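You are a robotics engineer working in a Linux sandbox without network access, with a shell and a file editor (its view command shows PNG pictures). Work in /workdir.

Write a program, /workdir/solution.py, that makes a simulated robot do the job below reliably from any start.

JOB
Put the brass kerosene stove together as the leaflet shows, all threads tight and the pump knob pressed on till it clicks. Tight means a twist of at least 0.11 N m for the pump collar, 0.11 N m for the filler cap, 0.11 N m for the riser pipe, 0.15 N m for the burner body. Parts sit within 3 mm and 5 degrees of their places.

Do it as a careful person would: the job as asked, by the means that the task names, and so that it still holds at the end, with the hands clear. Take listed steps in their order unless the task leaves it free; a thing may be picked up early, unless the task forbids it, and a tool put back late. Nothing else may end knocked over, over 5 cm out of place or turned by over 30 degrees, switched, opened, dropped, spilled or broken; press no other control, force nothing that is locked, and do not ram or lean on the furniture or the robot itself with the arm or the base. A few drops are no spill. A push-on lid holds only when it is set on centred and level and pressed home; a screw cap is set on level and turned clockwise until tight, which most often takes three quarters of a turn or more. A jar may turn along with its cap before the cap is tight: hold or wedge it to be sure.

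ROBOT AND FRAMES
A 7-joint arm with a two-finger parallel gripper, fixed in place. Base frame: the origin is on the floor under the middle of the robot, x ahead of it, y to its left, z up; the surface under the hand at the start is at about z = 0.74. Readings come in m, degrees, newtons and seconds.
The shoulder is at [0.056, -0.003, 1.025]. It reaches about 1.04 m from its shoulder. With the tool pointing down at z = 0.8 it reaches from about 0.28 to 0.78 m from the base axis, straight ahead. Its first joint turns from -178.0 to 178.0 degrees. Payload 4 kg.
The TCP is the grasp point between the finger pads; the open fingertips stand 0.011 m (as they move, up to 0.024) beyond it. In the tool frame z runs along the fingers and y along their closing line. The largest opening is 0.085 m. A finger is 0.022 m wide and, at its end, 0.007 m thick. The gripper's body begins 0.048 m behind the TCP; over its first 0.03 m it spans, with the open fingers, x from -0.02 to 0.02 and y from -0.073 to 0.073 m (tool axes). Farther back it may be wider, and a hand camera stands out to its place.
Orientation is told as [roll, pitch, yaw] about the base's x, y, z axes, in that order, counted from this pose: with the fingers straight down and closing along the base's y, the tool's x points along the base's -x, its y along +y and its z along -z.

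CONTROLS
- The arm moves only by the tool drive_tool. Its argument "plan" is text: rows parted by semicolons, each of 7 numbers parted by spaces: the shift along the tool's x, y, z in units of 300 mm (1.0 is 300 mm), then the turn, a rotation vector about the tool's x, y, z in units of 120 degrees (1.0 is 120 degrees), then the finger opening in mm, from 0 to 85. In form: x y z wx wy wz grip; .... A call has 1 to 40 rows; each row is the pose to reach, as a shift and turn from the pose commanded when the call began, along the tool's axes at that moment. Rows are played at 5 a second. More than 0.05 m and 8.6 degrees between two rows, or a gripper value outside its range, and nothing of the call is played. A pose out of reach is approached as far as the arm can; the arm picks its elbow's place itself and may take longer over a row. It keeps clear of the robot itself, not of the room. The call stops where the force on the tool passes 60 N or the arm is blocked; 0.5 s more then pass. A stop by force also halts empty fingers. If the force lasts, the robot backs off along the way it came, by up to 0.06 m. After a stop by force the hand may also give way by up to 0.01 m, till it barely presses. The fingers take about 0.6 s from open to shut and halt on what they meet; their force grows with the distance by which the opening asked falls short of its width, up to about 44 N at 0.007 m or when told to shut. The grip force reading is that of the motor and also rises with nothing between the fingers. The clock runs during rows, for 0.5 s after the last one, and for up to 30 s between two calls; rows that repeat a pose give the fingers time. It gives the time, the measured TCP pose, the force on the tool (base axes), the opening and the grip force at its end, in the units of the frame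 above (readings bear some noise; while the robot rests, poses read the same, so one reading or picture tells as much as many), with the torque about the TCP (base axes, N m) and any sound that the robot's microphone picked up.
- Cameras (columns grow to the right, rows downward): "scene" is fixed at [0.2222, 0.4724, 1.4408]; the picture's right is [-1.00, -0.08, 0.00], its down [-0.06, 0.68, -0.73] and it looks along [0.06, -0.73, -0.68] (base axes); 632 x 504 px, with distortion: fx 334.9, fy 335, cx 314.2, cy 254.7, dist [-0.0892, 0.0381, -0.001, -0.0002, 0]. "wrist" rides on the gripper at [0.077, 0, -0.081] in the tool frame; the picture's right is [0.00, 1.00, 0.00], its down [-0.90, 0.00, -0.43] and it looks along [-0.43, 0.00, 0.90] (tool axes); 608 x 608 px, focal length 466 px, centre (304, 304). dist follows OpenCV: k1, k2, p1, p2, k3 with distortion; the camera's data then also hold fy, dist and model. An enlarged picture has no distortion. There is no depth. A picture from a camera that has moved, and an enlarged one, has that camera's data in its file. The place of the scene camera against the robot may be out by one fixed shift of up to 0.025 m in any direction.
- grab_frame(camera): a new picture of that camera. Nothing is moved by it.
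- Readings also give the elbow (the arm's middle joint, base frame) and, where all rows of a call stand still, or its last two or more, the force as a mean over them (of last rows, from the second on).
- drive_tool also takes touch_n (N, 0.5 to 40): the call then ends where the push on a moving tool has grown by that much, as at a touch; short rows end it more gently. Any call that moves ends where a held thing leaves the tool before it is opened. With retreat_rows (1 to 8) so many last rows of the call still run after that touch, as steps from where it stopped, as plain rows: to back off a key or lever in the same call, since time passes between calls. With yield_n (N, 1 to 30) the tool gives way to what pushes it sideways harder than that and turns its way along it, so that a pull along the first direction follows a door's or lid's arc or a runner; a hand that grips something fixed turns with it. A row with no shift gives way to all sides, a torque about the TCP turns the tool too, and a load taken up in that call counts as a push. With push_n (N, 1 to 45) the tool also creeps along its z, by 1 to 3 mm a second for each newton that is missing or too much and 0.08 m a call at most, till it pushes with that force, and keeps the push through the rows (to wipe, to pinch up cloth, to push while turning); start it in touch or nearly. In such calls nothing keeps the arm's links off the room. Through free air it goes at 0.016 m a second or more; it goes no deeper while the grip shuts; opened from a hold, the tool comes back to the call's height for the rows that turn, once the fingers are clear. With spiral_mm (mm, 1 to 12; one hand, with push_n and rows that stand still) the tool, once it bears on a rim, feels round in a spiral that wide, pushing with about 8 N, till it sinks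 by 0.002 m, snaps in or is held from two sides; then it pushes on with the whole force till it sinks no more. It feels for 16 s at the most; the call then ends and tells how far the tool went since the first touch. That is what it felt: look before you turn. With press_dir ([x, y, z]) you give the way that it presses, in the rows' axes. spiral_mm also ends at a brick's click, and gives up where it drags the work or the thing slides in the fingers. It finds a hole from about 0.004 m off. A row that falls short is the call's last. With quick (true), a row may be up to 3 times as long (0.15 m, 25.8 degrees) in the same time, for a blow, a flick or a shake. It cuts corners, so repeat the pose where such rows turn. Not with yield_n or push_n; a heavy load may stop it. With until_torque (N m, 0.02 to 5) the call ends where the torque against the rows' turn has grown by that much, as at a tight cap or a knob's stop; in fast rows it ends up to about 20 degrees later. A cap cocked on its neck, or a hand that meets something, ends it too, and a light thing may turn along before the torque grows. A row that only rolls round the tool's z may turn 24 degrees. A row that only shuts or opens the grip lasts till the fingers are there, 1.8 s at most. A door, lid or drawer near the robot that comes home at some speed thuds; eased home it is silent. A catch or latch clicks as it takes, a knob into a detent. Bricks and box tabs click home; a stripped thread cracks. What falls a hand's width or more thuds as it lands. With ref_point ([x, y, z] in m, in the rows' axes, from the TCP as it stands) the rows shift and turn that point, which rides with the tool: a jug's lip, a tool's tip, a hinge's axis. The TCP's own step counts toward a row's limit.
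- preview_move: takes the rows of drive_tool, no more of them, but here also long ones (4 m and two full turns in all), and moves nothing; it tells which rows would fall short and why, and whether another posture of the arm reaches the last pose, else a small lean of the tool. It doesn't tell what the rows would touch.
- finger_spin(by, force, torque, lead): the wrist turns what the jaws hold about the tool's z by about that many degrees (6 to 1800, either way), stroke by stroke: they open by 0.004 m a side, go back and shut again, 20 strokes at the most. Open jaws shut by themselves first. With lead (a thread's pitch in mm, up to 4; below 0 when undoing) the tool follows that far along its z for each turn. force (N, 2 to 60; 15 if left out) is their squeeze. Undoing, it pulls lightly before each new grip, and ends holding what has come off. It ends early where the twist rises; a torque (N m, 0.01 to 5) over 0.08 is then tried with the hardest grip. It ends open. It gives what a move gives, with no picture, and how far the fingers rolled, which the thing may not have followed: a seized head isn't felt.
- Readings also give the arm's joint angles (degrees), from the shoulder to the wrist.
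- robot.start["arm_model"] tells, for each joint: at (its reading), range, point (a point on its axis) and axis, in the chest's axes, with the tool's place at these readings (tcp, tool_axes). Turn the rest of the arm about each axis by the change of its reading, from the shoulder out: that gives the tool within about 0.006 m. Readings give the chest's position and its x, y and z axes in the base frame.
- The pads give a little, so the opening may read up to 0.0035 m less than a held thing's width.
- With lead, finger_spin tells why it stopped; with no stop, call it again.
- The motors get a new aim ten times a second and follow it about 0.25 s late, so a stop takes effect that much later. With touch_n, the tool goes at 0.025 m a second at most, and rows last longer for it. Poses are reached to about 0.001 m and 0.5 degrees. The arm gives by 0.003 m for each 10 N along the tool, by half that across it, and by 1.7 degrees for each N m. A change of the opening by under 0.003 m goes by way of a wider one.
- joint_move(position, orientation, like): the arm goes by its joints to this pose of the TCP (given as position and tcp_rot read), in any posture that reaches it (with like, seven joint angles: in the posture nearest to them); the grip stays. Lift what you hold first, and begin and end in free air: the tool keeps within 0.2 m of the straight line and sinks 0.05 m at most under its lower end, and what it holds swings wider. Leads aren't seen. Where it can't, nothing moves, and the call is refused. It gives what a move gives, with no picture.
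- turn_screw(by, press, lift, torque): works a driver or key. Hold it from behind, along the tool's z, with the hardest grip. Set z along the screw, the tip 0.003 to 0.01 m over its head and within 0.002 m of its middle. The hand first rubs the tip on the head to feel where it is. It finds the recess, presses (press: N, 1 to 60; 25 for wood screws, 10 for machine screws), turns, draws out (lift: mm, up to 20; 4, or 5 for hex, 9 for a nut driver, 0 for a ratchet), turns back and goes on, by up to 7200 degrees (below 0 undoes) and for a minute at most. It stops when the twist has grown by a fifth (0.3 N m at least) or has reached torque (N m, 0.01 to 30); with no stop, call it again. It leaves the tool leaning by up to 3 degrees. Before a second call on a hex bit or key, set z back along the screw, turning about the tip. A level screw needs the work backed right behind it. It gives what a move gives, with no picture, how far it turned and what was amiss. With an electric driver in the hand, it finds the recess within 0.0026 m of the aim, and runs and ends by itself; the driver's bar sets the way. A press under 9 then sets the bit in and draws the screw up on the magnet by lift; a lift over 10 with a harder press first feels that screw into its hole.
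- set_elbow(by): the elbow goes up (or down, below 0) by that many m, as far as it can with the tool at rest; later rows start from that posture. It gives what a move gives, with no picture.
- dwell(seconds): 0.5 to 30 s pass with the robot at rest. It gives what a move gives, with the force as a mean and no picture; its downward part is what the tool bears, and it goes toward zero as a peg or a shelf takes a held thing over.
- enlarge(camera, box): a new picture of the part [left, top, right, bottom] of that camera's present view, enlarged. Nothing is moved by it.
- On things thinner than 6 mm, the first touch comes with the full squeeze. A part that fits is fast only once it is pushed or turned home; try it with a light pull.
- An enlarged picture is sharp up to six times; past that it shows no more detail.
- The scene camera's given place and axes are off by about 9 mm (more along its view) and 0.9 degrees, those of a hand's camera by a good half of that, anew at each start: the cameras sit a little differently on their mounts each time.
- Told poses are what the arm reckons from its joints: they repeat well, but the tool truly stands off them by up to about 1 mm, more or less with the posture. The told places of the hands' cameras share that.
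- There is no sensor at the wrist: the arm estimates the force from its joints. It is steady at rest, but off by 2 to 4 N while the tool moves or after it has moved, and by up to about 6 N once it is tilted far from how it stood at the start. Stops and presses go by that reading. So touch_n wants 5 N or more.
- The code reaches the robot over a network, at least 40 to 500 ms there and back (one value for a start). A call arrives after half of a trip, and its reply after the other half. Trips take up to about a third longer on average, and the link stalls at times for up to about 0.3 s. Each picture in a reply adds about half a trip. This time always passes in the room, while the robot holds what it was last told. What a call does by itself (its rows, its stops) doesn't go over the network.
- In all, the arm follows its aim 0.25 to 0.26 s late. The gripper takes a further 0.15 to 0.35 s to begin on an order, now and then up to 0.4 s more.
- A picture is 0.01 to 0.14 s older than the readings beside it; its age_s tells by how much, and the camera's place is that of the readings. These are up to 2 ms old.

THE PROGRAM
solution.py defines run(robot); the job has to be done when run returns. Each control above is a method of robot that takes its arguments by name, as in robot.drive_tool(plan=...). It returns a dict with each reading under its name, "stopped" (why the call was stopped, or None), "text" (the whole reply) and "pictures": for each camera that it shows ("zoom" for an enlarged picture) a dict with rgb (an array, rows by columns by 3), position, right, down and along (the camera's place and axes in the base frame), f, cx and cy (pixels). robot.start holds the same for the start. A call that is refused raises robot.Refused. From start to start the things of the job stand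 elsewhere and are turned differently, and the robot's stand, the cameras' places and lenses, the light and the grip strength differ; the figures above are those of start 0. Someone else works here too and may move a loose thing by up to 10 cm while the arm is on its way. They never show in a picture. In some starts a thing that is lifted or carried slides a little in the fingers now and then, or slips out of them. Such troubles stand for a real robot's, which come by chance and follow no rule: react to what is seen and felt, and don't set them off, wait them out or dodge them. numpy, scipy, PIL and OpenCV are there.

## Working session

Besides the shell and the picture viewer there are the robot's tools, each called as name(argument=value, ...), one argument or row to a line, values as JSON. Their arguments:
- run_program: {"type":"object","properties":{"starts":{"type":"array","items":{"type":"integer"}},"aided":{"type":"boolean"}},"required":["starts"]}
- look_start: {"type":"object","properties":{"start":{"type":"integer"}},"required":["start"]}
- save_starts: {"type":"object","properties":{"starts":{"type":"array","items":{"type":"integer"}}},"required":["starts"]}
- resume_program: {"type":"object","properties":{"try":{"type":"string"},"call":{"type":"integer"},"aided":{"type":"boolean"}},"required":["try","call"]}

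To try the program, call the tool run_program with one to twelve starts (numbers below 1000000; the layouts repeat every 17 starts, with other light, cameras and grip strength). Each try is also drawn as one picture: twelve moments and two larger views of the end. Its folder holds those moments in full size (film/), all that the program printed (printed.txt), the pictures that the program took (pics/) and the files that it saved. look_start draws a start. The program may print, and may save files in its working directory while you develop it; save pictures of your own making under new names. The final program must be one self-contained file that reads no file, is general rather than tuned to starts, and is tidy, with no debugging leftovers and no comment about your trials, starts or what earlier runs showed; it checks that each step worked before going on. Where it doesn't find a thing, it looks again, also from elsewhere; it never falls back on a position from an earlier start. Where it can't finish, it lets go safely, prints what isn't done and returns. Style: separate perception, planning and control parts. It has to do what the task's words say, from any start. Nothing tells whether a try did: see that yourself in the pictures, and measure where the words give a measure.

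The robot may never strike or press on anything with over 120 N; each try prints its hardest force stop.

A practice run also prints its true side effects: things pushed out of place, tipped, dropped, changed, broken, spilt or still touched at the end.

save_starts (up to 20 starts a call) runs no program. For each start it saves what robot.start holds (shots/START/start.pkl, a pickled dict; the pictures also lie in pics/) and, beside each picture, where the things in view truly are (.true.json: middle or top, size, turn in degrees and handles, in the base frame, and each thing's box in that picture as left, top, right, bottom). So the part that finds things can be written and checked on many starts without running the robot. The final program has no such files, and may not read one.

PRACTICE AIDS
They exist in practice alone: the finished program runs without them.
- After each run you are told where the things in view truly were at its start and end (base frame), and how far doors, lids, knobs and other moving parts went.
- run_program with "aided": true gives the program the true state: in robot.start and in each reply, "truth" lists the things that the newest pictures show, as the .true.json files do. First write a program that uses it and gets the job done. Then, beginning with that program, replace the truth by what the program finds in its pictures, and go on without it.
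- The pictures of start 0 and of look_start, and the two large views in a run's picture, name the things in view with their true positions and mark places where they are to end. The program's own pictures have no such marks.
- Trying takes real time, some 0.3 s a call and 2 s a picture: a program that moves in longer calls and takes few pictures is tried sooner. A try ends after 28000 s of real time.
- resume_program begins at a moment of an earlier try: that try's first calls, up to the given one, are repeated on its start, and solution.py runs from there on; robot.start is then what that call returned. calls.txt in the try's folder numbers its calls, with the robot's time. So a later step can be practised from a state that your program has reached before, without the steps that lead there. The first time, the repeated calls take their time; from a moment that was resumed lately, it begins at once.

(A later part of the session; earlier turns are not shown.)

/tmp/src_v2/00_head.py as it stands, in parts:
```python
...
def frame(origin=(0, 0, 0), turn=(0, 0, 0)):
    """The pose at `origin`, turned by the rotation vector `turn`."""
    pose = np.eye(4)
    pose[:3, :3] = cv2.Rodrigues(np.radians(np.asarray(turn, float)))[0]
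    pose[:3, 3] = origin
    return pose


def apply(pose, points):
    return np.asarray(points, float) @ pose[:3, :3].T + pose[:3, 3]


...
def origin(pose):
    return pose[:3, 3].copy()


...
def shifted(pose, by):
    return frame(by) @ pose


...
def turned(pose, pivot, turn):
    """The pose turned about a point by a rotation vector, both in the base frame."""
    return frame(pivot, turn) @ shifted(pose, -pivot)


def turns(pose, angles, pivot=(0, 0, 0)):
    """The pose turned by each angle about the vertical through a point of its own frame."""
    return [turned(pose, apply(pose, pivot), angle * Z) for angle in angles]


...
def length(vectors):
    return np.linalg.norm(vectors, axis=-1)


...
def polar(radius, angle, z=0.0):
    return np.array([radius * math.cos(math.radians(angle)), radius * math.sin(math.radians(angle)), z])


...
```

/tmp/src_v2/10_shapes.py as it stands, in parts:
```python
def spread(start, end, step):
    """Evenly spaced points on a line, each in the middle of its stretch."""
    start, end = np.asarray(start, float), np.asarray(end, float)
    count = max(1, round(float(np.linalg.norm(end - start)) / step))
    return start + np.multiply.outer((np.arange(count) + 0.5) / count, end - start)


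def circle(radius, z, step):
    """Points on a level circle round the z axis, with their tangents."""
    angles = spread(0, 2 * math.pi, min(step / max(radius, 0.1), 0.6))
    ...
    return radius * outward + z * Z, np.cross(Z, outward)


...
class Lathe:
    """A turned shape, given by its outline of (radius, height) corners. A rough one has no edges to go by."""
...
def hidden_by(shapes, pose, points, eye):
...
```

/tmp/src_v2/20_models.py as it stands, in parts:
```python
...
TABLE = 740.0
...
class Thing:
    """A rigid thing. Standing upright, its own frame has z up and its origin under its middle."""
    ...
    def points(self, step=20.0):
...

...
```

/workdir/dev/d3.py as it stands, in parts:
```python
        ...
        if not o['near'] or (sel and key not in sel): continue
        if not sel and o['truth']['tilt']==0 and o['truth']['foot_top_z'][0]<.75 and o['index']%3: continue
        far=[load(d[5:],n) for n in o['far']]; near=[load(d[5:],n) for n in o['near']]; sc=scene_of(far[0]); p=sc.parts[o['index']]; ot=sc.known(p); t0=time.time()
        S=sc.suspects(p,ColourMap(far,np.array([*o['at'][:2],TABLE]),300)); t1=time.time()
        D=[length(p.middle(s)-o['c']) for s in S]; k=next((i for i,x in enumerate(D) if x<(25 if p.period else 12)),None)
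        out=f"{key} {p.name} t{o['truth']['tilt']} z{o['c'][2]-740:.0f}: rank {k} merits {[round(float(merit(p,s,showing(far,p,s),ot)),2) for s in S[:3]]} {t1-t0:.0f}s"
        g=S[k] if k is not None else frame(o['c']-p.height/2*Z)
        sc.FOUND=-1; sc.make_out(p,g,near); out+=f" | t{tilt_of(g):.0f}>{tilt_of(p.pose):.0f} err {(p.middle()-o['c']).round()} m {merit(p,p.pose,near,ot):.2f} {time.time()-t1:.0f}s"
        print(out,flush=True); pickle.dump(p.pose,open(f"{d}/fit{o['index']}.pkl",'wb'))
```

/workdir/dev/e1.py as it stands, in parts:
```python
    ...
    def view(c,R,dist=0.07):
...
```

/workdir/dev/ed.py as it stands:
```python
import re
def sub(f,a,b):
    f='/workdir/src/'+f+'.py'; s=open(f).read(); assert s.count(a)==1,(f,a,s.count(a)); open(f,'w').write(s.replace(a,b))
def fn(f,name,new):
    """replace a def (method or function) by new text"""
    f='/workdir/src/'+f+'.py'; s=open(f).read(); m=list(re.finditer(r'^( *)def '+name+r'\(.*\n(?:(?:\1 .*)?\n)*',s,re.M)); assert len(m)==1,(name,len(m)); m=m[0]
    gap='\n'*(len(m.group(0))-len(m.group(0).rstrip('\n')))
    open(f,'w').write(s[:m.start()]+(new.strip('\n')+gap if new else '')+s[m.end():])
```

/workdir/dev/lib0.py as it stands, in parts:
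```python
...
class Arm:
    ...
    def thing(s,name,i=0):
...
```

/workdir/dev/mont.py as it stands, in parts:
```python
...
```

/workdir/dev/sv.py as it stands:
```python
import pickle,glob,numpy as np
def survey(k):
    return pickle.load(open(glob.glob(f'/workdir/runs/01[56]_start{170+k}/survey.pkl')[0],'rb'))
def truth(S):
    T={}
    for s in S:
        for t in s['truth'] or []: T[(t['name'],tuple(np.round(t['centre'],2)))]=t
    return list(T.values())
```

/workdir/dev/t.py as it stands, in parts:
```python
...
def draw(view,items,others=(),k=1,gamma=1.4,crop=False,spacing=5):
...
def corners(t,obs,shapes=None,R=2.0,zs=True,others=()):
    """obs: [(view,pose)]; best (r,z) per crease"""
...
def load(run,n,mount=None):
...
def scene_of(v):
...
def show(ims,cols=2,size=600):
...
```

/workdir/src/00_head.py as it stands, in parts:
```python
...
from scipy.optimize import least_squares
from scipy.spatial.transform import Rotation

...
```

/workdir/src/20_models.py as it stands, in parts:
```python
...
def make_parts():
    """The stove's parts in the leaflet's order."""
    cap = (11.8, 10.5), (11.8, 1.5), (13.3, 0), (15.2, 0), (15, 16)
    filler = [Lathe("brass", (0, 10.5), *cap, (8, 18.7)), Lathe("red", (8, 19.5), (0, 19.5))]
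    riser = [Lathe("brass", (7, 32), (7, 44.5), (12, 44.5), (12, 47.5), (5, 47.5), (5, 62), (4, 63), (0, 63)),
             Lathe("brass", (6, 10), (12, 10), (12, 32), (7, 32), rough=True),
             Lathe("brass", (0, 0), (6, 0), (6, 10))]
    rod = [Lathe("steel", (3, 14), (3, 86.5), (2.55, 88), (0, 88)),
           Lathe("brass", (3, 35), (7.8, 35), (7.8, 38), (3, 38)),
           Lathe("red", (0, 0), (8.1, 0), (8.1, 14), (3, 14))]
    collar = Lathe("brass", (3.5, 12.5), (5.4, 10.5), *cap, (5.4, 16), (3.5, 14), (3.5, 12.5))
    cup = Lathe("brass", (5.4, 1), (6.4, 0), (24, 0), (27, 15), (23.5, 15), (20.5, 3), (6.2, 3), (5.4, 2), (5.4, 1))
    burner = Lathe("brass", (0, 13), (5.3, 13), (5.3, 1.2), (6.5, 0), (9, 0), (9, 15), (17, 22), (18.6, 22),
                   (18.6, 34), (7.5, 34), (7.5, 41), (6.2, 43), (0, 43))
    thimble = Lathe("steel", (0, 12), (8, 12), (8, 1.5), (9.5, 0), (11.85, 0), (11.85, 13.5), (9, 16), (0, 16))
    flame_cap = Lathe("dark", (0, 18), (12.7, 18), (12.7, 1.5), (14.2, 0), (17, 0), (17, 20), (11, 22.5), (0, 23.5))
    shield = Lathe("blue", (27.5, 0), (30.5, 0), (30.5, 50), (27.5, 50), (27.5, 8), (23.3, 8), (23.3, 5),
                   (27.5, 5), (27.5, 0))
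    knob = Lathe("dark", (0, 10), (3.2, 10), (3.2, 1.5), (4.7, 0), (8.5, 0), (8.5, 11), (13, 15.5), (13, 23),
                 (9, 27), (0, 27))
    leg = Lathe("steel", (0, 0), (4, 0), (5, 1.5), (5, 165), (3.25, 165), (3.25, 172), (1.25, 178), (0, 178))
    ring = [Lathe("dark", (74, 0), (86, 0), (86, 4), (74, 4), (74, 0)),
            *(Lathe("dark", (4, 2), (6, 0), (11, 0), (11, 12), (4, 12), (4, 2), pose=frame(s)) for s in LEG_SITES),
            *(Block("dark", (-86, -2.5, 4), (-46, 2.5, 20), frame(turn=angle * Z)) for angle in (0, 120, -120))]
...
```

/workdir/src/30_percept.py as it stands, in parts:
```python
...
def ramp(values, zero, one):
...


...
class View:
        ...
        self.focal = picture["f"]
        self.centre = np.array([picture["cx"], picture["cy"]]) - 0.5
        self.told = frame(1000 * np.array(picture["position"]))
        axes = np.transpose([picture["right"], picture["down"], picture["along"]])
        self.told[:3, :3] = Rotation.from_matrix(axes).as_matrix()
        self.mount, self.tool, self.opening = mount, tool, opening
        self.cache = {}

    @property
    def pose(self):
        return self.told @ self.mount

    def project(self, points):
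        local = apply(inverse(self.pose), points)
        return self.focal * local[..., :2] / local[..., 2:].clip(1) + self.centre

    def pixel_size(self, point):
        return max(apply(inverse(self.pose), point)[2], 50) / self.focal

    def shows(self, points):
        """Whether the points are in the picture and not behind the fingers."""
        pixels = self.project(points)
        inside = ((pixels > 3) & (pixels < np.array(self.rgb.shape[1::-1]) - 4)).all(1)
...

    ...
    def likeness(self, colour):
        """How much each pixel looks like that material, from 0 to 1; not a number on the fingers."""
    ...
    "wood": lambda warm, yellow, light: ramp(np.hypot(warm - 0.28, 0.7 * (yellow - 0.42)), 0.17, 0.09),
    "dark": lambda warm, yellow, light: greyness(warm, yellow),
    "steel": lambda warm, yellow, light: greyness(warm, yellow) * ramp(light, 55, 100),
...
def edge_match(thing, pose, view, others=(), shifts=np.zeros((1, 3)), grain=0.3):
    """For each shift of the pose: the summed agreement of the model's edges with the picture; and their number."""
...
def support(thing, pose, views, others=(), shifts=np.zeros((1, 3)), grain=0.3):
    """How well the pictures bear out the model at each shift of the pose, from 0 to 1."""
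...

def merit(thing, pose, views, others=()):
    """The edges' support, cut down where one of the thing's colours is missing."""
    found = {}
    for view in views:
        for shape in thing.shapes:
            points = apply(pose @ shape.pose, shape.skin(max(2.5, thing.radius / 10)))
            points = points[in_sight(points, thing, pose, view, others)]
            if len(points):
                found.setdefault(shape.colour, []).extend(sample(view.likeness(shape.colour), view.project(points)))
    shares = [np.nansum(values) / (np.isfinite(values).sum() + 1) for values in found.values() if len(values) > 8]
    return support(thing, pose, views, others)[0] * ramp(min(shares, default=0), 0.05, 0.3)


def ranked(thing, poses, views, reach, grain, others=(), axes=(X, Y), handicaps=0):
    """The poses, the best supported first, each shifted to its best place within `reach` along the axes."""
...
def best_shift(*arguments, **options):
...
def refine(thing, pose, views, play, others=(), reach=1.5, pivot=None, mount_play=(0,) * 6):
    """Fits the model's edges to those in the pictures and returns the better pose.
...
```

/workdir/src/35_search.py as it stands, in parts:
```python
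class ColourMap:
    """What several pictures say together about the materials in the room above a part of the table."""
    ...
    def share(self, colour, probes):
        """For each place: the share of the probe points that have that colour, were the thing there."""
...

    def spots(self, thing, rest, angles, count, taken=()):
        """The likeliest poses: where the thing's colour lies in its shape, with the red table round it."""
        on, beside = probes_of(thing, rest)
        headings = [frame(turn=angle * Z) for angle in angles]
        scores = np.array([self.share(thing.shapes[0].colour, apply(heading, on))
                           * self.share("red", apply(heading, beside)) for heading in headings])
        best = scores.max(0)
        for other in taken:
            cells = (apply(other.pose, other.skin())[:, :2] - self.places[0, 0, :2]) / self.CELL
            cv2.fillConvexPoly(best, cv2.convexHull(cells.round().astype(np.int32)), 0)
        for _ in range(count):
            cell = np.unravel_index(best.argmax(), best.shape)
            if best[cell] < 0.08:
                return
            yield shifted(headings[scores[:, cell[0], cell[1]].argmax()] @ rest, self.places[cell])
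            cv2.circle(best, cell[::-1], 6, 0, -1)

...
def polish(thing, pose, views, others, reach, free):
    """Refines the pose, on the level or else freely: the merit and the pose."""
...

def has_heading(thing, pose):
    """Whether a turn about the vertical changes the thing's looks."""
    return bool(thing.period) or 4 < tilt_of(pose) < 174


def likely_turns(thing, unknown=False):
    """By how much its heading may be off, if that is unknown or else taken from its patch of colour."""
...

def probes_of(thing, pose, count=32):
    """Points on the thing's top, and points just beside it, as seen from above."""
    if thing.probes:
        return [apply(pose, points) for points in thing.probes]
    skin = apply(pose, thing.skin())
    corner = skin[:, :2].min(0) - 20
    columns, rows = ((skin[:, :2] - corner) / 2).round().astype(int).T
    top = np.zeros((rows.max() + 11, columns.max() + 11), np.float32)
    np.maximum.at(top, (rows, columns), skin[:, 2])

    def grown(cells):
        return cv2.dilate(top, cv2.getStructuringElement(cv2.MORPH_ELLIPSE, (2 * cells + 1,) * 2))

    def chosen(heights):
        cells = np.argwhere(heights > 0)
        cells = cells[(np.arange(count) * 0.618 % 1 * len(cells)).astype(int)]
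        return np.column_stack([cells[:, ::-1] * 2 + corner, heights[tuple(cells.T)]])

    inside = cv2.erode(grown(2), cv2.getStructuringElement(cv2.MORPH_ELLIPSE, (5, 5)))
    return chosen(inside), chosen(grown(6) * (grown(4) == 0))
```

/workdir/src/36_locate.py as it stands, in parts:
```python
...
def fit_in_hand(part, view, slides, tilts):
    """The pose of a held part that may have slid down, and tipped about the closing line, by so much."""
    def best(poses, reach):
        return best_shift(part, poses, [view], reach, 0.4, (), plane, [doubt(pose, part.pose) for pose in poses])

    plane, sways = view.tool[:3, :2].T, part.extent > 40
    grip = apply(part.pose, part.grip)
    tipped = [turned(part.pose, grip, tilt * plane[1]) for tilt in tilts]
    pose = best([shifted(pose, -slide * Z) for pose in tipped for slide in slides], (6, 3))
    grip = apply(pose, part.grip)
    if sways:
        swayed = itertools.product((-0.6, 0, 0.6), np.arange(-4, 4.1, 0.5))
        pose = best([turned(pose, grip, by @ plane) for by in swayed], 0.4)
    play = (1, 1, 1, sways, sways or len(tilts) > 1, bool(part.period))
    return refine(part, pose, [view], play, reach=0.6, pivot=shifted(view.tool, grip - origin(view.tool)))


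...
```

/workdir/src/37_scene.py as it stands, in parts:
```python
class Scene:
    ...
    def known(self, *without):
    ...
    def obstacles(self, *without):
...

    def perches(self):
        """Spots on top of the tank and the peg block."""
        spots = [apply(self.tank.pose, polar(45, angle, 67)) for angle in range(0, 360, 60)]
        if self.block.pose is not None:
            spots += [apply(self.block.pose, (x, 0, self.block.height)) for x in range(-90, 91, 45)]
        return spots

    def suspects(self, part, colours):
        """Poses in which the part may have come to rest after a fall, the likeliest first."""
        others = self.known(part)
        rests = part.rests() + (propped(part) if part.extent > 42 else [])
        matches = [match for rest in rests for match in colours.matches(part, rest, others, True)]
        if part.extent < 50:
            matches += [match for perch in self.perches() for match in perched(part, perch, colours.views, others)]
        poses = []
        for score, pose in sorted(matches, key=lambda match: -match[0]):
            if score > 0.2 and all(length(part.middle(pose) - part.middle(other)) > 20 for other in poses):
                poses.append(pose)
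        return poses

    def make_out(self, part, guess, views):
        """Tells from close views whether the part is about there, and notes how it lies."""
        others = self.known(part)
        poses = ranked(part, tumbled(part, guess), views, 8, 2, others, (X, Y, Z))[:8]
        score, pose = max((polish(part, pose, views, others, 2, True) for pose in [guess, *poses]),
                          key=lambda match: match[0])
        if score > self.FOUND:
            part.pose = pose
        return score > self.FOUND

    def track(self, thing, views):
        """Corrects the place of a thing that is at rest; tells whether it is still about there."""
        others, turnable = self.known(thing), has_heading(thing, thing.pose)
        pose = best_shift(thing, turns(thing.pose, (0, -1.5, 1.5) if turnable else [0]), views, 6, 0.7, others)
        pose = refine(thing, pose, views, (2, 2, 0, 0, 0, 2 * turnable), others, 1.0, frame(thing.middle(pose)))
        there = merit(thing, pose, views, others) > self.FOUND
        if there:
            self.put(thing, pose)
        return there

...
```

```bash
cd /workdir && export OMP_NUM_THREADS=1 && python3 - <<'E'
s=open('dev/d3.py').read()
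s=s.replace("p=sc.parts[o['index']]; ot=","p=sc.parts[o['index']]\n        for i in range(o['index']):\n            if os.path.exists(f'{d}/fit{i}.pkl'): sc.parts[i].pose=pickle.load(open(f'{d}/fit{i}.pkl','rb'))\n        ot=")
s=s.replace("; pickle.dump(p.pose","\n        if support(p,p.pose,near,ot)>.35: pickle.dump(p.pose")
open('dev/d3.py','w').write(s)
E
rm runs/026_start1/fit12.pkl runs/026_start11/fit12.pkl runs/026_start11/fit2.pkl
(timeout 570 python3 dev/d3.py 26_2 26_7 > /tmp/a.txt 2>&1 & timeout 570 python3 dev/d3.py 26_6 26_10 > /tmp/b.txt 2>&1; wait); cat /tmp/a.txt /tmp/b.txt | grep -v " t0 z[0-9]\{1,2\}: rank 0.*m 0.[6-9]"
cat > dev/d4.py <<'E'
exec(open('/workdir/dev/t.py').read())
I=[]
for a in sys.argv[1:]:
    k,i=a.split(':'); d=f'runs/026_start{k}'; o=[o for o in pickle.load(open(d+'/drops.pkl','rb')) if o['index']==int(i)][0]
    near=[load(d[5:],n) for n in o['near']]; sc=scene_of(near[0]); p=sc.parts[int(i)]; s,T=polish(p,pickle.load(open(f'{d}/fit{i}.pkl','rb')),near,sc.known(p),1,True)
    print(a,round(float(s),2),end=' '); corners(p,[(v,T) for v in near],R=1.5); I.append(draw(near[len(near)//2],[(p,T)],crop=True,k=2,spacing=6))
show(I,4,400)
E
python3 dev/d4.py 2:0 11:0 6:1 1:2 11:3 6:5 11:5 2:7 2:9 11:9 7:6 10:8 | cut -c1-330
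```

```text
2:0 filler cap t180 z10: rank 0 merits [0.77, 0.41, 0.36] 7s | t179>179 err [ 0. -1. -0.] m 0.58 3s
2:1 riser pipe t89 z60: rank 0 merits [0.5, 0.42, 0.3] 14s | t89>88 err [-1. -2. -1.] m 0.57 3s
2:2 pump rod t91 z7: rank None merits [] 20s | t0>1 err [ 1.  0. -0.] m 0.04 1s
2:5 burner body t0 z92: rank 0 merits [0.57, 0.43, 0.4] 29s | t0>1 err [ 1. -1. -1.] m 0.52 4s
2:7 flame cap t180 z12: rank 0 merits [0.74, 0.36] 7s | t178>0 err [-0. -1.  4.] m 0.77 3s
2:9 pump knob t71 z12: rank 0 merits [0.33, 0.23, 0.23] 9s | t70>70 err [ 0. -1. -0.] m 0.49 2s
2:11 stove leg t90 z5: rank 0 merits [0.56, 0.37, 0.34] 13s | t90>90 err [-1. -1. -0.] m 0.61 1s
2:12 stove leg t90 z5: rank 2 merits [0.55, 0.54, 0.52] 13s | t90>90 err [-0. -1.  0.] m 0.64 1s
7:1 riser pipe t89 z60: rank 0 merits [0.53, 0.34, 0.33] 13s | t89>87 err [-1.  0. -1.] m 0.54 3s
7:3 pump collar t12 z77: rank 0 merits [0.79, 0.4, 0.33] 7s | t10>12 err [-1.  0.  0.] m 0.72 3s
7:6 burner thimble t180 z68: rank None merits [0.42, 0.36, 0.34] 6s | t0>1 err [-1.  0.  2.] m 0.68 2s
7:9 pump knob t77 z12: rank None merits [0.37, 0.29, 0.23] 8s | t0>108 err [-2.  1. -3.] m 0.19 3s
7:10 stove leg t90 z5: rank None merits [0.41, 0.41, 0.4] 12s | t0>6 err [-4. -2. -4.] m 0.10 1s
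7:11 stove leg t108 z29: rank 0 merits [0.56, 0.28, 0.38] 10s | t108>108 err [-1. -0. -0.] m 0.50 1s
7:12 stove leg t90 z5: rank 0 merits [0.58, 0.42, 0.37] 12s | t90>90 err [-1.  0. -0.] m 0.59 1s
7:13 pan ring t10 z84: rank None merits [] 43s | t0>10 err [ 9.  1. -1.] m 0.42 3s
6:1 riser pipe t89 z12: rank 0 merits [0.41, 0.33, 0.31] 11s | t88>89 err [ 1. -1.  0.] m 0.53 3s
6:2 pump rod t0 z114: rank None merits [] 22s | t0>0 err [1. 0. 3.] m 0.00 1s
6:4 spirit cup t77 z24: rank 0 merits [0.54, 0.31, 0.28] 10s | t78>77 err [ 1. -1. -0.] m 0.57 4s
6:5 burner body t63 z17: rank 0 merits [0.59, 0.32, 0.23] 14s | t64>63 err [ 1. -1.  0.] m 0.41 3s
6:6 burner thimble t90 z12: rank 0 merits [0.42, 0.23, 0.23] 6s | t89>89 err [ 1.  0. -0.] m 0.51 2s
6:10 stove leg t90 z5: rank 0 merits [0.57, 0.39, 0.35] 15s | t89>90 err [ 1. -1.  0.] m 0.62 1s
6:11 stove leg t90 z5: rank 0 merits [0.66, 0.56, 0.39] 13s | t90>90 err [-6.  9.  0.] m 0.47 1s
6:12 stove leg t90 z5: rank 4 merits [0.41, 0.4, 0.35] 13s | t89>89 err [ 0. -0. -0.] m 0.28 1s
6:13 pan ring t29 z55: rank 0 merits [0.71, 0.3] 54s | t29>29 err [ 9.  3. -5.] m 0.73 3s
10:3 pump collar t90 z15: rank 0 merits [0.63, 0.35, 0.33] 6s | t91>90 err [ 1. -0. -0.] m 0.68 2s
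10:5 burner body t142 z21: rank 0 merits [0.55, 0.34, 0.29] 23s | t144>142 err [ 1. -1. -1.] m 0.57 3s
10:7 flame cap t180 z12: rank 0 merits [0.78, 0.25, 0.23] 6s | t179>0 err [1. 0. 3.] m 0.81 2s
10:8 wind shield t90 z31: rank 0 merits [0.82, 0.21] 14s | t90>90 err [ 1. -0. -1.] m 0.91 4s
10:10 stove leg t107 z28: rank 0 merits [0.53, 0.31, 0.28] 10s | t108>107 err [ 2. -0. -0.] m 0.55 1s
10:11 stove leg t90 z5: rank None merits [0.51, 0.44, 0.39] 11s | t0>175 err [-2.  2.  0.] m 0.04 1s
10:12 stove leg t94 z11: rank 2 merits [0.45, 0.42, 0.4] 12s | t98>77 err [ 0. 13.  9.] m 0.22 1s
2:0 0.58 filler cap 0 (11.8,1.5)->(11.85,1.5) 0.56 (11.8,10.5)->(11.55,10.3) 0.43 (13.3,0)->(11.85,1.5) 0.56 (15,16)->(14.90,16.3) 0.43 (15.2,0)->(15.35,0.2) 0.44
filler cap 1 
11:0 0.56 filler cap 0 (8,18.7)->(7.75,17.9) 0.44 (11.8,10.5)->(12.95,9.1) 0.45 (15,16)->(14.85,16.0) 0.48 (15.2,0)->(15.10,-0.1) 0.50
filler cap 1 (8,19.5)->(7.95,19.5) 0.45
6:1 0.53 riser pipe 0 (4,63)->(3.55,60.6) 0.46 (5,47.5)->(6.25,45.0) 0.41 (5,62)->(5.50,61.6) 0.47 (7,32)->(6.90,32.5) 0.57 (7,44.5)->(5.95,47.5) 0.56 (12,44.5)->(12.05,47.5) 0.59 (12,47.5)->(11.95,47.6) 0.67
riser pipe 1 (6,10)->(7.20,12.1) 0.59 (7,32)->(6.90,32.5) 0.57 (12,10)->(11.65,10.4) 0.49 (12,32)->(11.50,32.6) 0.53
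riser pipe 2 (6,0)->(4.70,0.5) 0.56 (6,10)->(7.20,12.1) 0.59
1:2 0.2 pump rod 0 (2.55,88)->(2.05,86.2) 0.58 (3,14)->(1.60,13.7) 0.72
pump rod 1 (3,35)->(2.65,34.3) 0.51 (3,38)->(2.45,38.0) 0.62 (7.8,35)->(7.45,34.1) 0.50 (7.8,38)->(7.25,38.3) 0.56
pump rod 2 (3,14)->(1.60,13.7) 0.72 (8.1,0)->(6.60,-1.9) 0.49 (8.1,14)->(8.05,14.0) 0.55
11:3 0.51 pump collar 0 (3.5,12.5)->(3.50,12.5) 0.50 (3.5,14)->(3.35,12.1) 0.52 (5.4,10.5)->(5.35,10.5) 0.55 (11.8,1.5)->(11.70,1.3) 0.50 (11.8,10.5)->(12.00,11.0) 0.37 (13.3,0)->(11.80,1.5) 0.50 (15,16)->(14.80,16.1) 0.44 (15.2,0)->(15.30,0.2) 0.40
6:5 0.4 burner body 0 (6.2,43)->(6.10,44.0) 0.53 (7.5,34)->(7.50,34.0) 0.46 (7.5,41)->(6.10,44.0) 0.57 (9,0)->(8.85,1.0) 0.57 (9,15)->(8.80,16.1) 0.71 (18.6,22)->(18.70,22.0) 0.58 (18.6,34)->(18.60,34.0) 0.53
11:5 0.5 burner body 0 (5.3,1.2)->(5.55,1.7) 0.66 (5.3,13)->(5.10,13.3) 0.41 (6.5,0)->(5.30,1.2) 0.65 (9,0)->(8.95,0.2) 0.46 (9,15)->(8.85,15.4) 0.58 (17,22)->(18.50,21.7) 0.42 (18.6,22)->(18.75,21.5) 0.45 (18.6,34)->(18.70,33.5) 0.43
2:7 0.77 flame cap 0 (17,0)->(17.25,3.0) 0.45 (17,20)->(16.95,20.0) 0.55
2:9 0.5 pump knob 0 (4.7,0)->(3.20,0.0) 0.77 (8.5,0)->(8.35,0.0) 0.57 (8.5,11)->(8.05,11.0) 0.43 (9,27)->(8.50,27.1) 0.45 (13,15.5)->(12.85,15.1) 0.48 (13,23)->(12.80,23.1) 0.33
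11:9 0.78 pump knob 0 (3.2,1.5)->(3.25,1.3) 0.79 (3.2,10)->(1.70,11.4) 0.56 (4.7,0)->(3.25,1.3) 0.79 (8.5,0)->(8.50,0.2) 0.51 (8.5,11)->(8.45,11.1) 0.58 (13,15.5)->(12.95,15.3) 0.52 (13,23)->(12.90,23.4) 0.47
7:6 0.66 burner thimble 0 (9,16)->(8.15,13.0) 0.34 (11.85,0)->(11.75,-0.3) 0.48 (11.85,13.5)->(11.95,13.8) 0.52
10:8 0.91 wind shield 0 (27.5,0)->(26.00,0.0) 0.68 (27.5,50)->(27.50,50.0) 0.68 (30.5,0)->(30.30,-0.1) 0.61 (30.5,50)->(30.55,50.0) 0.62
```

View /workdir/view/a.png

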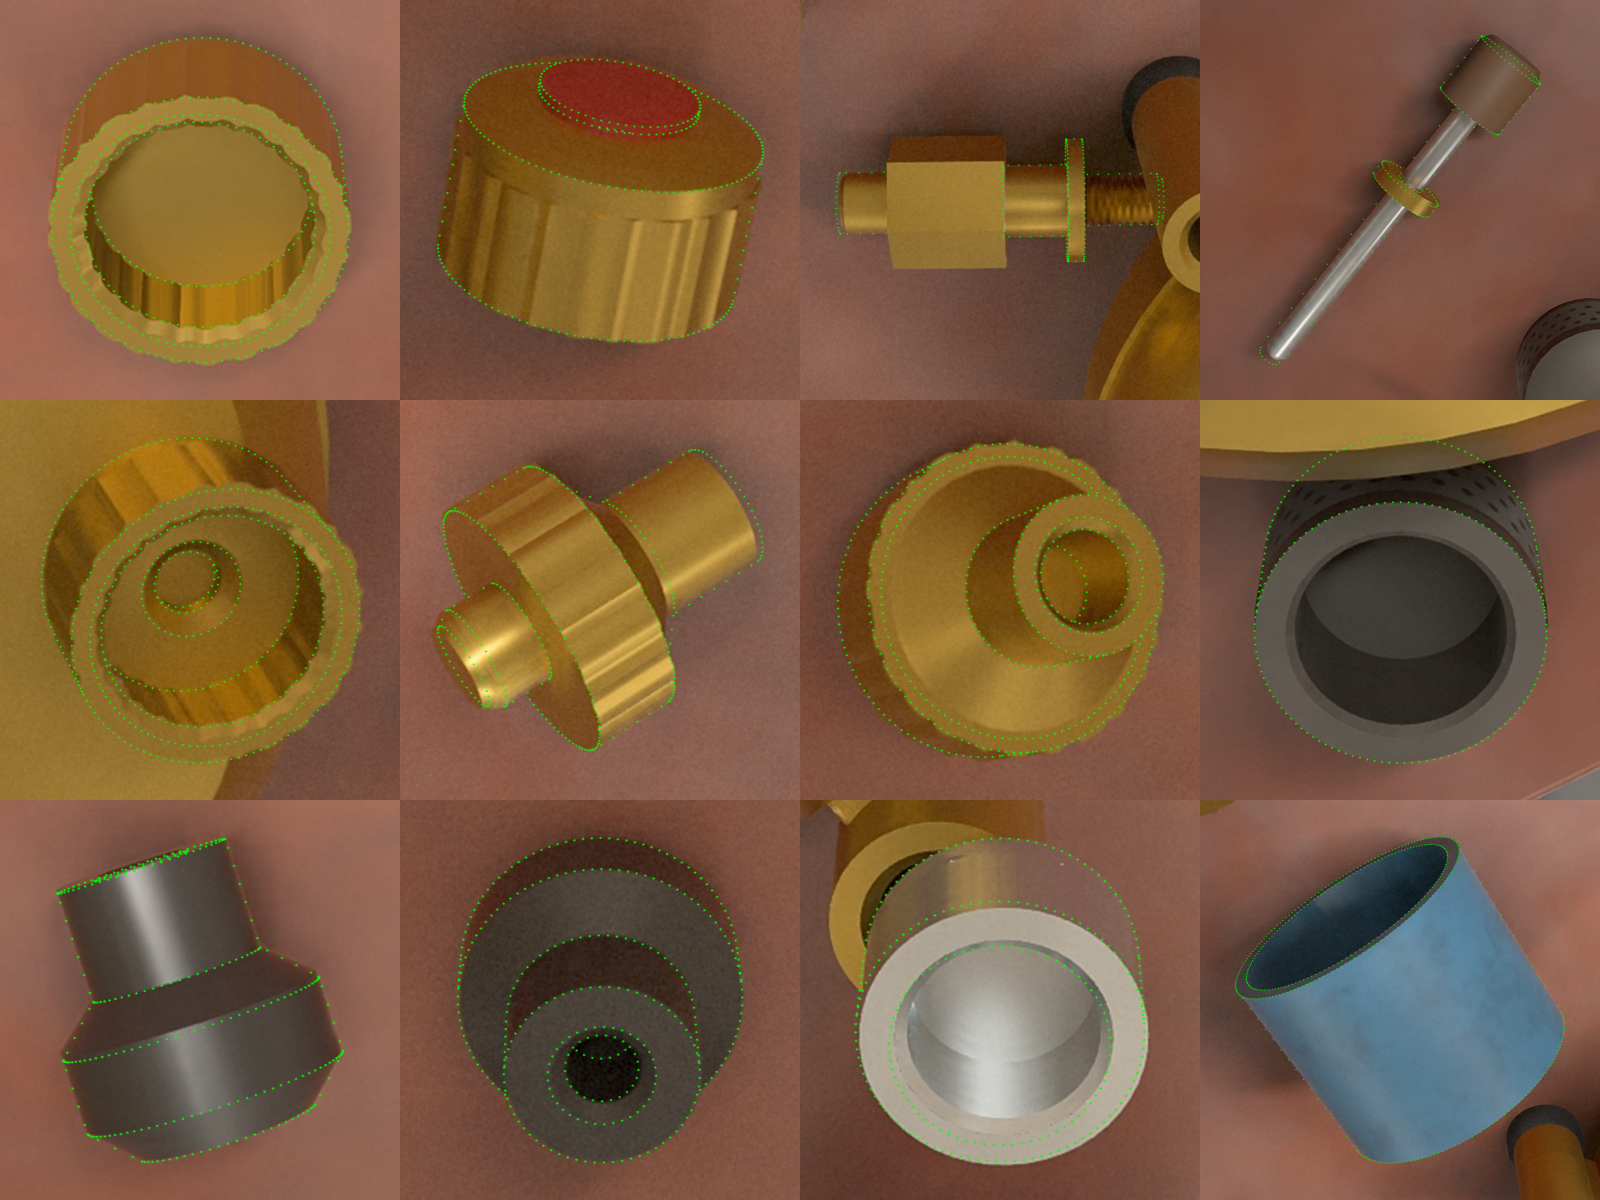

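```bash
cd /workdir && export OMP_NUM_THREADS=1 && cat > dev/d5.py <<'E'
exec(open('/workdir/dev/t.py').read())
I=[]
for a in sys.argv[1:]:
    k,i=a.split(':'); d=f'runs/026_start{k}'; o=[o for o in pickle.load(open(d+'/drops.pkl','rb')) if o['index']==int(i)][0]
    v=load(d[5:],o['far'][1]); p=scene_of(v).parts[int(i)]; u=tuple(v.project(o['c'])); h=int(p.extent*3.2)
    L=np.nan_to_num(np.dstack([v.likeness('brass')*0,v.likeness(p.shapes[0].colour),v.likeness('red')])*255).astype(np.uint8)
    I+=[cv2.getRectSubPix(x,(h,h),u) for x in (draw(v,[]),L)]
show(I,6,260)
E
python3 dev/d5.py 7:10 1:12 11:12 10:11 6:12 11:2 1:2 7:13 7:9
```

```text
(no output)
```

View /workdir/view/a.png

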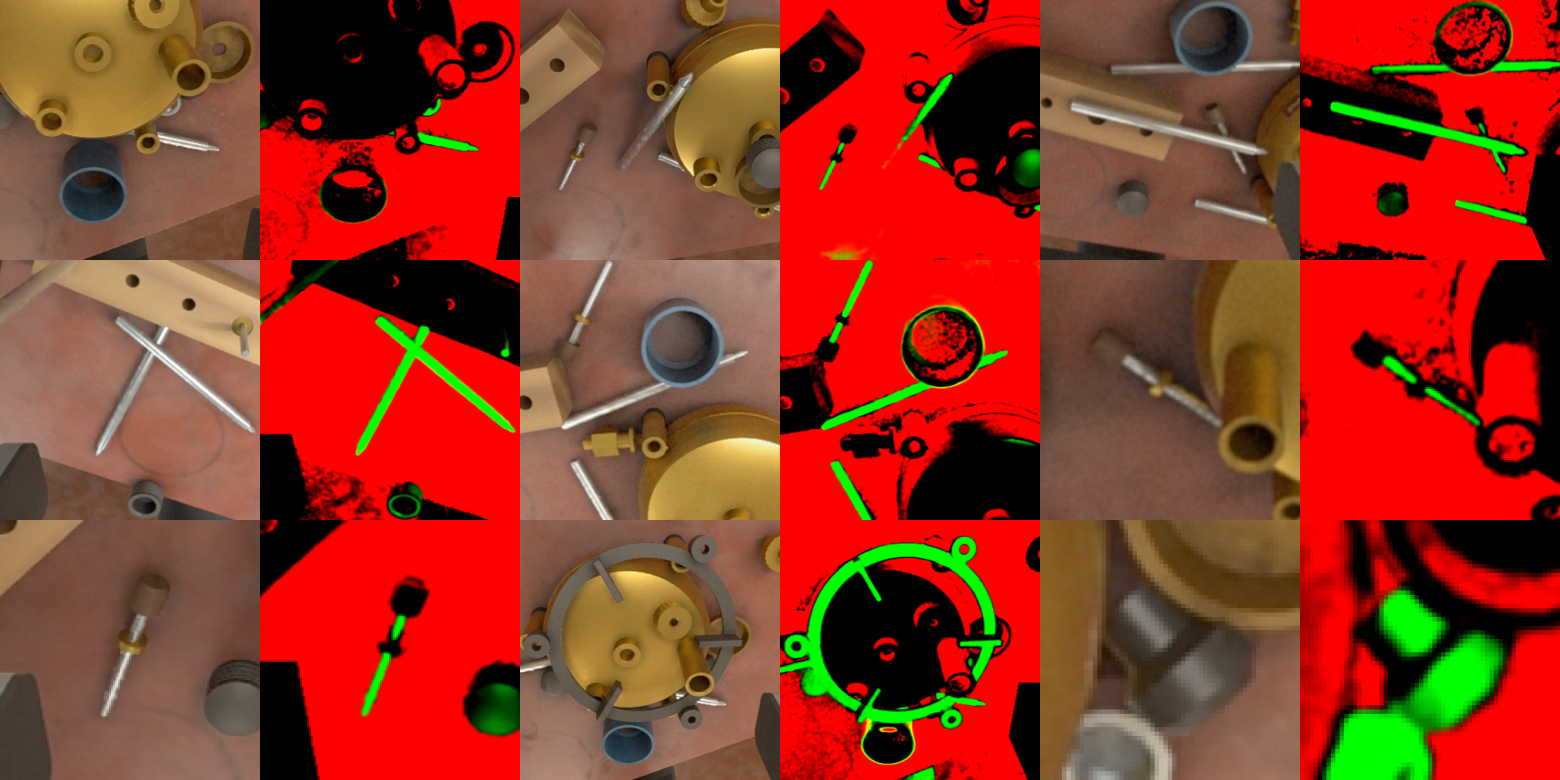

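```bash
cd /workdir && export OMP_NUM_THREADS=1 && python3 - <<'E'
import sys; sys.path.append('dev')
from ed import *
sub('00_head','from scipy.spatial.transform','from scipy.spatial import KDTree\nfrom scipy.spatial.transform')
sub('20_models','Lathe("red", (0, 0), (8.1, 0), (8.1, 14), (3, 14))','Lathe("leather", (0, 0), (6.6, 0), (8.1, 1), (8.1, 14), (3, 14))')
sub('20_models','(17, 20), (11, 22.5), (0, 23.5))','(17, 20), (12, 22.3), (7, 23),\n                      (0, 23))')
sub('20_models','(9, 15), (17, 22), (18.6, 22),\n                   (18.6, 34), (7.5, 34), (7.5, 41), (6.2, 43), (0, 43))','(9, 15.5), (16.5, 22), (18.7, 22),\n                   (18.7, 34), (7.5, 34), (7.5, 40), (6.1, 43), (0, 43))')
sub('20_models','(5, 47.5), (5, 62), (4, 63)','(5, 47.5), (5, 61), (4, 63)')
sub('20_models','Lathe("brass", (0, 0), (6, 0), (6, 10))','Lathe("brass", (0, 0), (4.8, 0), (6, 1.2), (6, 10))')
sub('20_models','''    @property
    def slim(self):
''','''    @property
    def large(self):
        return self.extent > 42

    @property
    def slim(self):
''')
sub('30_percept','''    "dark": lambda''','''    "leather": lambda warm, yellow, light: ramp(warm, 0.0, 0.1),
    "dark": lambda''')
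sub('30_percept','''def merit(thing, pose, views, others=()):''','''def evidence(thing, pose, views, others=()):
    """Tells two poses of one thing apart: the more edges are borne out and the fewer are missing, the better."""
    return sum(agreed[0] - 0.2 * count for agreed, count in (edge_match(thing, pose, view, others) for view in views))


def merit(thing, pose, views, others=()):''')
sub('30_percept','''    shares = [np.nansum(values) / (np.isfinite(values).sum() + 1) for values in found.values() if len(values) > 8]
''','''    shares = [np.nansum(values) / (np.isfinite(values).sum() + 1) for values in found.values() if len(values) > 8]
''')
s=open('src/35_search.py').read()
a=s.index('    def spots('); b=s.index('def has_heading')
s=s[:a]+'''    def spots(self, thing, rest, angles, count, taken=(), fallen=False):
        """The likeliest poses: where the thing's colour lies in its shape, and another (the table's red) round it."""
        on, beside = probes_of(thing, rest)
        colour, headings = thing.shapes[0].colour, [frame(turn=angle * Z) for angle in angles]

        def set_off(probes):
            return (1 - self.share(colour, probes)) ** 2 if fallen else self.share("red", probes)

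        scores = np.array([self.share(colour, apply(turn, on)) * set_off(apply(turn, beside)) for turn in headings])
        best = scores.max(0)
        for other in taken:
            cells = (apply(other.pose, other.skin())[:, :2] - self.places[0, 0, :2]) / self.CELL
            cv2.fillConvexPoly(best, cv2.convexHull(cells.round().astype(np.int32)), 0)
        for _ in range(count):
            cell = np.unravel_index(best.argmax(), best.shape)
            if best[cell] < 0.08:
                return
            yield shifted(headings[scores[:, cell[0], cell[1]].argmax()] @ rest, self.places[cell])
            cv2.circle(best, cell[::-1], 6, 0, -1)

    def matches(self, thing, rest, others, fallen=False):
        """Fits the thing's model at its likeliest spots: the merit and the pose for each."""
        turnable, coarse = has_heading(thing, rest), max(1.0, thing.radius / 100)
        angles = range(0, 360 if fallen else thing.period or 360, 5) if turnable else [0]
        taken = () if fallen and thing.large else others
        for pose in self.spots(thing, rest, angles, 4 if thing.period else 10, taken, fallen):
            views = showing(self.views, thing, pose)
            if views:
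                poses = turns(pose, likely_turns(thing) if turnable else [0], thing.height / 2 * Z)
                if fallen and thing.large and not thing.period:
                    poses += [end_for_end(thing, pose) for pose in poses]
                    pose = best_shift(thing, poses, views, (6, 24), 1.4, others, pose[:3, 1:3].T)
                else:
                    pose = best_shift(thing, poses, views, 8 * coarse, 1.4 * coarse, others)
                pose = polish(thing, pose, views, others, 2 * coarse, fallen and len(views) > 1)
                yield merit(thing, pose, views, others), pose


def showing(views, thing, pose):
    return [view for view in views if view.shows(apply(pose, thing.skin(20))).mean() > 0.3]


def end_for_end(thing, pose):
    return pose @ frame(thing.height * Z, 180 * X)


def polish(thing, pose, views, others, reach, free=False):
    """Refines the pose, on the level or else in every way."""
    if not free:
        play = 3, 3, 0, 0, 0, 2 * has_heading(thing, pose)
        return refine(thing, pose, views, play, others, reach, frame(thing.middle(pose)))
    for _ in range(2):
        play = 2, 2, 2, 6, 6, 2 * bool(thing.period)
        pose = refine(thing, pose, views, play, others, reach, pose @ frame(thing.height / 2 * Z))
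    return pose


def propped(part):
    """Poses of a large part that leans on something, or lies on top of it."""
    flat = part.rests()[0 if part.period else 1]
    poses = [flat @ frame(turn=roll * Z) for roll in range(0, part.period or 1, 30)]
    poses = [turned(pose, part.middle(pose), slope * Y) for pose in poses for slope in (9, 18, 27, 38)]
    poses = [shifted(pose, (TABLE - apply(pose, part.skin())[:, 2].min()) * Z) for pose in poses]
    return poses + [shifted(flat, height * Z) for height in (48, 70)]


def perched(part, perch, views, others):
    """Fits the part round a spot on top of another thing, where colours may not tell: merits and poses."""
    poses = []
    for rest in part.rests():
        angles = likely_turns(part, unknown=True) if has_heading(part, rest) else [0]
        poses += turns(shifted(rest, perch - TABLE * Z), angles, part.height / 2 * Z)
    views = showing(views, part, poses[0])
    if len(views) > 1:
        for pose in ranked(part, poses, views, (30, 30, 5), 2.5, axes=(X, Y, Z))[:3]:
            pose = polish(part, pose, views, others, 3, free=True)
            yield merit(part, pose, views, others), pose


def swayed(part, pose, angle):
    middle = part.height / 2 * Z
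    return [pose @ frame(middle, (x, y, 0)) @ frame(-middle) for x in (-angle, 0, angle) for y in (-angle, 0, angle)]


def fit_freely(part, guess, views, others):
    """The pose of a part that is near the guess. A small part may lie any way up, a large one end for end."""
    if part.large:
        poses = swayed(part, guess, 4) + swayed(part, end_for_end(part, guess), 4)
    else:
        poses = [frame(part.middle(guess), heading * Z) @ frame(turn=tilt * Y) @ frame(-part.height / 2 * Z)
                 for tilt in range(0, 181, 15) for heading in spread(0, 360, 15 / (polar(1, tilt)[1] + 0.01))]
    fits = []
    for pose in [guess, *ranked(part, poses, views, (10, 10, 14), 2, others, guess[:3, :3].T)[:8]]:
        for way_round in (pose, end_for_end(part, pose)):
            near = best_shift(part, swayed(part, way_round, 1.5) if part.large else [way_round], views,
                              (2, 2, 5), 0.8, others, pose[:3, :3].T)
            fits.append(polish(part, near, views, others, 0.8 if part.large else 1.5, free=True))
    return max(fits, key=lambda fit: evidence(part, fit, views, others))


def coincides(part, pose, points):
    """Whether the part's upper side would lie in a surface that is known already."""
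    skin = apply(pose, part.skin())
    top = skin[~hidden_by(part.shapes, pose, skin + 0.1 * Z, part.middle(pose) + 100 * Z)]
    return (KDTree(points).query(top)[0] < 3).mean() > 0.5


'''+s[b:]
open('src/35_search.py','w').write(s)
sub('36_locate','''        swayed = itertools.product((-0.6, 0, 0.6), np.arange(-4, 4.1, 0.5))
        pose = best([turned(pose, grip, by @ plane) for by in swayed], 0.4)''','''        angles = itertools.product((-0.6, 0, 0.6), np.arange(-4, 4.1, 0.5))
        pose = best([turned(pose, grip, by @ plane) for by in angles], 0.4)''')
sub('36_locate','''    plane, sways = view.tool[:3, :2].T, part.extent > 40
''','''    plane, sways = view.tool[:3, :2].T, part.large
''')
fn('37_scene','perches','''
    def perches(self):
        """Spots on top of the stove and the peg block."""
        stove = np.concatenate([thing.points() for thing in (self.tank, *self.mounted)]) - origin(self.tank.pose)
        spots = [polar(45, angle, 67) for angle in range(0, 360, 60)] + [stove[length(stove[:, :2]) < 20, 2].max() * Z]
        pegs = [] if self.block.pose is None else apply(self.block.pose, spread((-112, 0, 48), (112, 0, 48), 45))
        return [*apply(self.tank.pose, spots), *pegs]
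''')
fn('37_scene','suspects','''
    def suspects(self, part, colours):
        """Poses in which the part may have come to rest after a fall, the likeliest first."""
        others = self.known(part)
        rests = part.rests() + (propped(part) if part.large else [])
        matches = [match for rest in rests for match in colours.matches(part, rest, others, fallen=True)]
        if part.extent < 50:
            matches += [match for perch in self.perches() for match in perched(part, perch, colours.views, others)]
        poses, surfaces = [], self.obstacles(part)
        for score, pose in sorted(matches, key=lambda match: -match[0]):
            apart = all(length(part.middle(pose) - part.middle(other)) > 15 for other in poses)
            if score > 0.2 and apart and not coincides(part, pose, surfaces):
                poses.append(pose)
        return poses
''')
fn('37_scene','make_out','''
    def make_out(self, part, guess, views):
        """Tells from close views whether the part is about there, and notes how it lies."""
        pose = fit_freely(part, guess, views, self.known(part))
        if merit(part, pose, views, self.known(part)) < self.MADE_OUT or coincides(part, pose, self.obstacles(part)):
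            return False
        part.pose = pose
        return True
''')
sub('37_scene','''        pose = refine(thing, pose, views, (2, 2, 0, 0, 0, 2 * turnable), others, 1.0, frame(thing.middle(pose)))
''','''        pose = polish(thing, pose, views, others, 1.0)
''')
s=open('dev/d3.py').read()
s=s.replace("sc.FOUND=-1; sc.make_out(p,g,near);","p.pose=fit_freely(p,g,near,ot); out+=' COINC'*int(coincides(p,p.pose,sc.obstacles(p)));").replace("m {merit(p,p.pose,near,ot):.2f}","m {merit(p,p.pose,near,ot):.2f}/{support(p,p.pose,near,ot)[0]:.2f}").replace("and o['index']%3","")
open('dev/d3.py','w').write(s)
E
rm runs/026_*/fit*.pkl
(python3 dev/d3.py 26_1 26_2 26_7 > /tmp/a.txt 2>&1 & python3 dev/d3.py 26_11 26_6 26_10 > /tmp/b.txt 2>&1; wait); cat /tmp/a.txt /tmp/b.txt | sed 's/merits //; s/ err//; s/\. / /g; s/  */ /g'
```

```text
1:2 pump rod t91 z7: rank None [0.29] 24s | t0>174 [-4 -4 -1.] m 0.01/0.11 3s
1:4 spirit cup t0 z78: rank 0 [0.76, 0.35, 0.25] 14s | t0>1 [-1 1 -1.] m 0.65/0.65 7s
1:5 burner body t142 z21: rank 0 [0.75, 0.3, 0.29] 33s | t143>143 [ 1 1 -0.] m 0.66/0.66 7s
1:7 flame cap t10 z96: rank 0 [0.8, 0.47, 0.41] 9s | t10>10 [0 2 0.] m 0.86/0.86 6s
1:9 pump knob t73 z12: rank 0 [0.53, 0.38, 0.3] 12s | t72>73 [0 1 0.] m 0.56/0.56 5s
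1:10 stove leg t90 z5: rank 0 [0.52, 0.21, 0.33] 10s | t90>90 [-0 1 -0.] m 0.61/0.61 3s
1:11 stove leg t90 z5: rank 0 [0.5, 0.41, 0.41] 10s | t90>91 [-0 1 -1.] m 0.54/0.54 2s
1:12 stove leg t64 z43: rank 2 [0.51, 0.49, 0.46] 11s | t62>64 [ 0 1 -0.] m 0.61/0.61 3s
2:0 filler cap t180 z10: rank 0 [0.77, 0.41, 0.37] 7s | t179>180 [ 0 -1 -0.] m 0.58/0.58 5s
2:1 riser pipe t89 z60: rank 0 [0.5, 0.45, 0.31] 16s | t89>89 [-0 -2 -1.] m 0.64/0.64 5s
2:2 pump rod t91 z7: rank None [0.24, 0.21] 21s | t0>6 [ 7 1 -2.] m 0.00/0.23 3s
2:5 burner body t0 z92: rank 0 [0.61, 0.41, 0.39] 27s | t0>1 [ 1 -1 -1.] m 0.55/0.55 6s
2:7 flame cap t180 z12: rank 0 [0.74, 0.47, 0.26] 6s | t179>179 [ 0 -1 1.] m 0.61/0.61 5s
2:9 pump knob t71 z12: rank 2 [0.28, 0.33, 0.33] 8s | t70>70 [ 0 -1 -0.] m 0.49/0.49 4s
Traceback (most recent call last):
 File "/workdir/dev/d3.py", line 15, in <module>
 out=f"{key} {p.name} t{o['truth']['tilt']} z{o['c'][2]-740:.0f}: rank {k} {[round(float(merit(p,s,showing(far,p,s),ot)),2) for s in S[:3]]} {t1-t0:.0f}s"
 ~~~~~^^^^^^^^^^^^^^^^^^^^^^^^^
 File "<string>", line 527, in merit
 File "<string>", line 508, in support
ValueError: not enough values to unpack (expected 2, got 0)
11:0 filler cap t90 z15: rank 0 [0.54, 0.42, 0.22] 9s | t92>90 [ 1 -1 0.] m 0.57/0.57 6s
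11:1 riser pipe t89 z12: rank 2 [0.31, 0.31, 0.28] 15s | t89>89 [ 1 -1 -0.] m 0.56/0.56 4s
Traceback (most recent call last):
 File "/workdir/dev/d3.py", line 15, in <module>
 out=f"{key} {p.name} t{o['truth']['tilt']} z{o['c'][2]-740:.0f}: rank {k} {[round(float(merit(p,s,showing(far,p,s),ot)),2) for s in S[:3]]} {t1-t0:.0f}s"
 ~~~~~^^^^^^^^^^^^^^^^^^^^^^^^^
 File "<string>", line 527, in merit
 File "<string>", line 508, in support
ValueError: not enough values to unpack (expected 2, got 0)
```

```bash
cd /workdir && export OMP_NUM_THREADS=1 && python3 - <<'E'
import sys; sys.path.append('dev')
from ed import *
fn('35_search','probes_of','''
def probes_of(thing, pose, count=32):
    """Points on the top of the thing's main material, and points just beside the thing, as seen from above."""
    if thing.probes:
        return [apply(pose, points) for points in thing.probes]
    whole = apply(pose, thing.skin())
    main = apply(pose, Thing("main", [s for s in thing.shapes if s.colour == thing.shapes[0].colour]).skin())
    corner = whole[:, :2].min(0) - 20

    def disc(cells):
        return cv2.getStructuringElement(cv2.MORPH_ELLIPSE, (2 * cells + 1,) * 2)

    def grown(skin, cells):
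        top = np.zeros((np.ptp(whole[:, :2], axis=0) / 2).astype(int) + 21, np.float32)
        np.maximum.at(top, tuple(((skin[:, :2] - corner) / 2).round().astype(int).T), skin[:, 2])
        return cv2.dilate(top, disc(cells))

    def chosen(heights):
        cells = np.argwhere(heights > 0)
        cells = cells[(np.arange(count) * 0.618 % 1 * len(cells)).astype(int)]
        return np.column_stack([cells * 2 + corner, heights[tuple(cells.T)]])

    return chosen(cv2.erode(grown(main, 2), disc(2))), chosen(grown(whole, 6) * (grown(whole, 4) == 0))
''')
s=open('dev/d3.py').read()
s=s.replace("showing(far,p,s)","showing(far,p,s) or far")
open('dev/d3.py','w').write(s)
E
cat > dev/d6.py <<'E'
exec(open('/workdir/dev/t.py').read())
I=[]
for a in sys.argv[1:]:
    k,i=a.split(':'); d=f'runs/026_start{k}'; o=[o for o in pickle.load(open(d+'/drops.pkl','rb')) if o['index']==int(i)][0]
    far=[load(d[5:],n) for n in o['far']]; sc=scene_of(far[0]); p=sc.parts[int(i)]; ot=sc.known(p); cm=ColourMap(far,np.array([*o['at'][:2],TABLE]),300)
    sp=list(cm.spots(p,p.rests()[1],range(0,360,5),10,(),True)); print(a,[round(length(p.middle(s)-o['c'])) for s in sp])
    M=list(cm.matches(p,p.rests()[1],ot,True)); print([(round(length(p.middle(s)-o['c'])),round(float(m),2),round(float(support(p,s,far,ot)[0]),2)) for m,s in M])
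    I.append(draw(far[1],[(p,s) for m,s in M],spacing=3))
show(I,3,500)
E
python3 dev/d6.py 1:2 11:2 2:9
```

```text
1:2 [345, 360, 335, 249, 257, 272, 264, 251, 319, 322]
[(344, 0.0, 0.07), (374, 0.0, 0.05), (342, -0.0, -0.02), (254, 0.38, 0.38), (260, 0.0, 0.12), (261, 0.0, 0.09), (282, 0.0, 0.2), (232, 0.0, 0.18), (330, -0.0, -0.1), (325, 0.0, 0.0)]
11:2 [296, 300, 313, 311, 295, 333, 358, 332, 298, 352]
[(296, 0.31, 0.09), (306, 0.0, 0.12), (314, 0.04, 0.19), (315, 0.02, 0.17), (295, 0.0, 0.17), (329, 0.06, 0.06), (333, 0.0, 0.06), (309, 0.0, 0.07), (365, 0.0, 0.04)]
2:9 [294, 207, 355, 368, 6, 283, 190, 253, 181, 271]
[(213, 0.45, 0.37), (354, 0.03, 0.04), (360, 0.04, 0.04), (302, 0.24, 0.24), (2, 0.28, 0.28), (249, 0.08, 0.09), (299, 0.14, 0.14), (175, 0.24, 0.24), (251, 0.11, 0.11), (176, 0.15, 0.12)]
```

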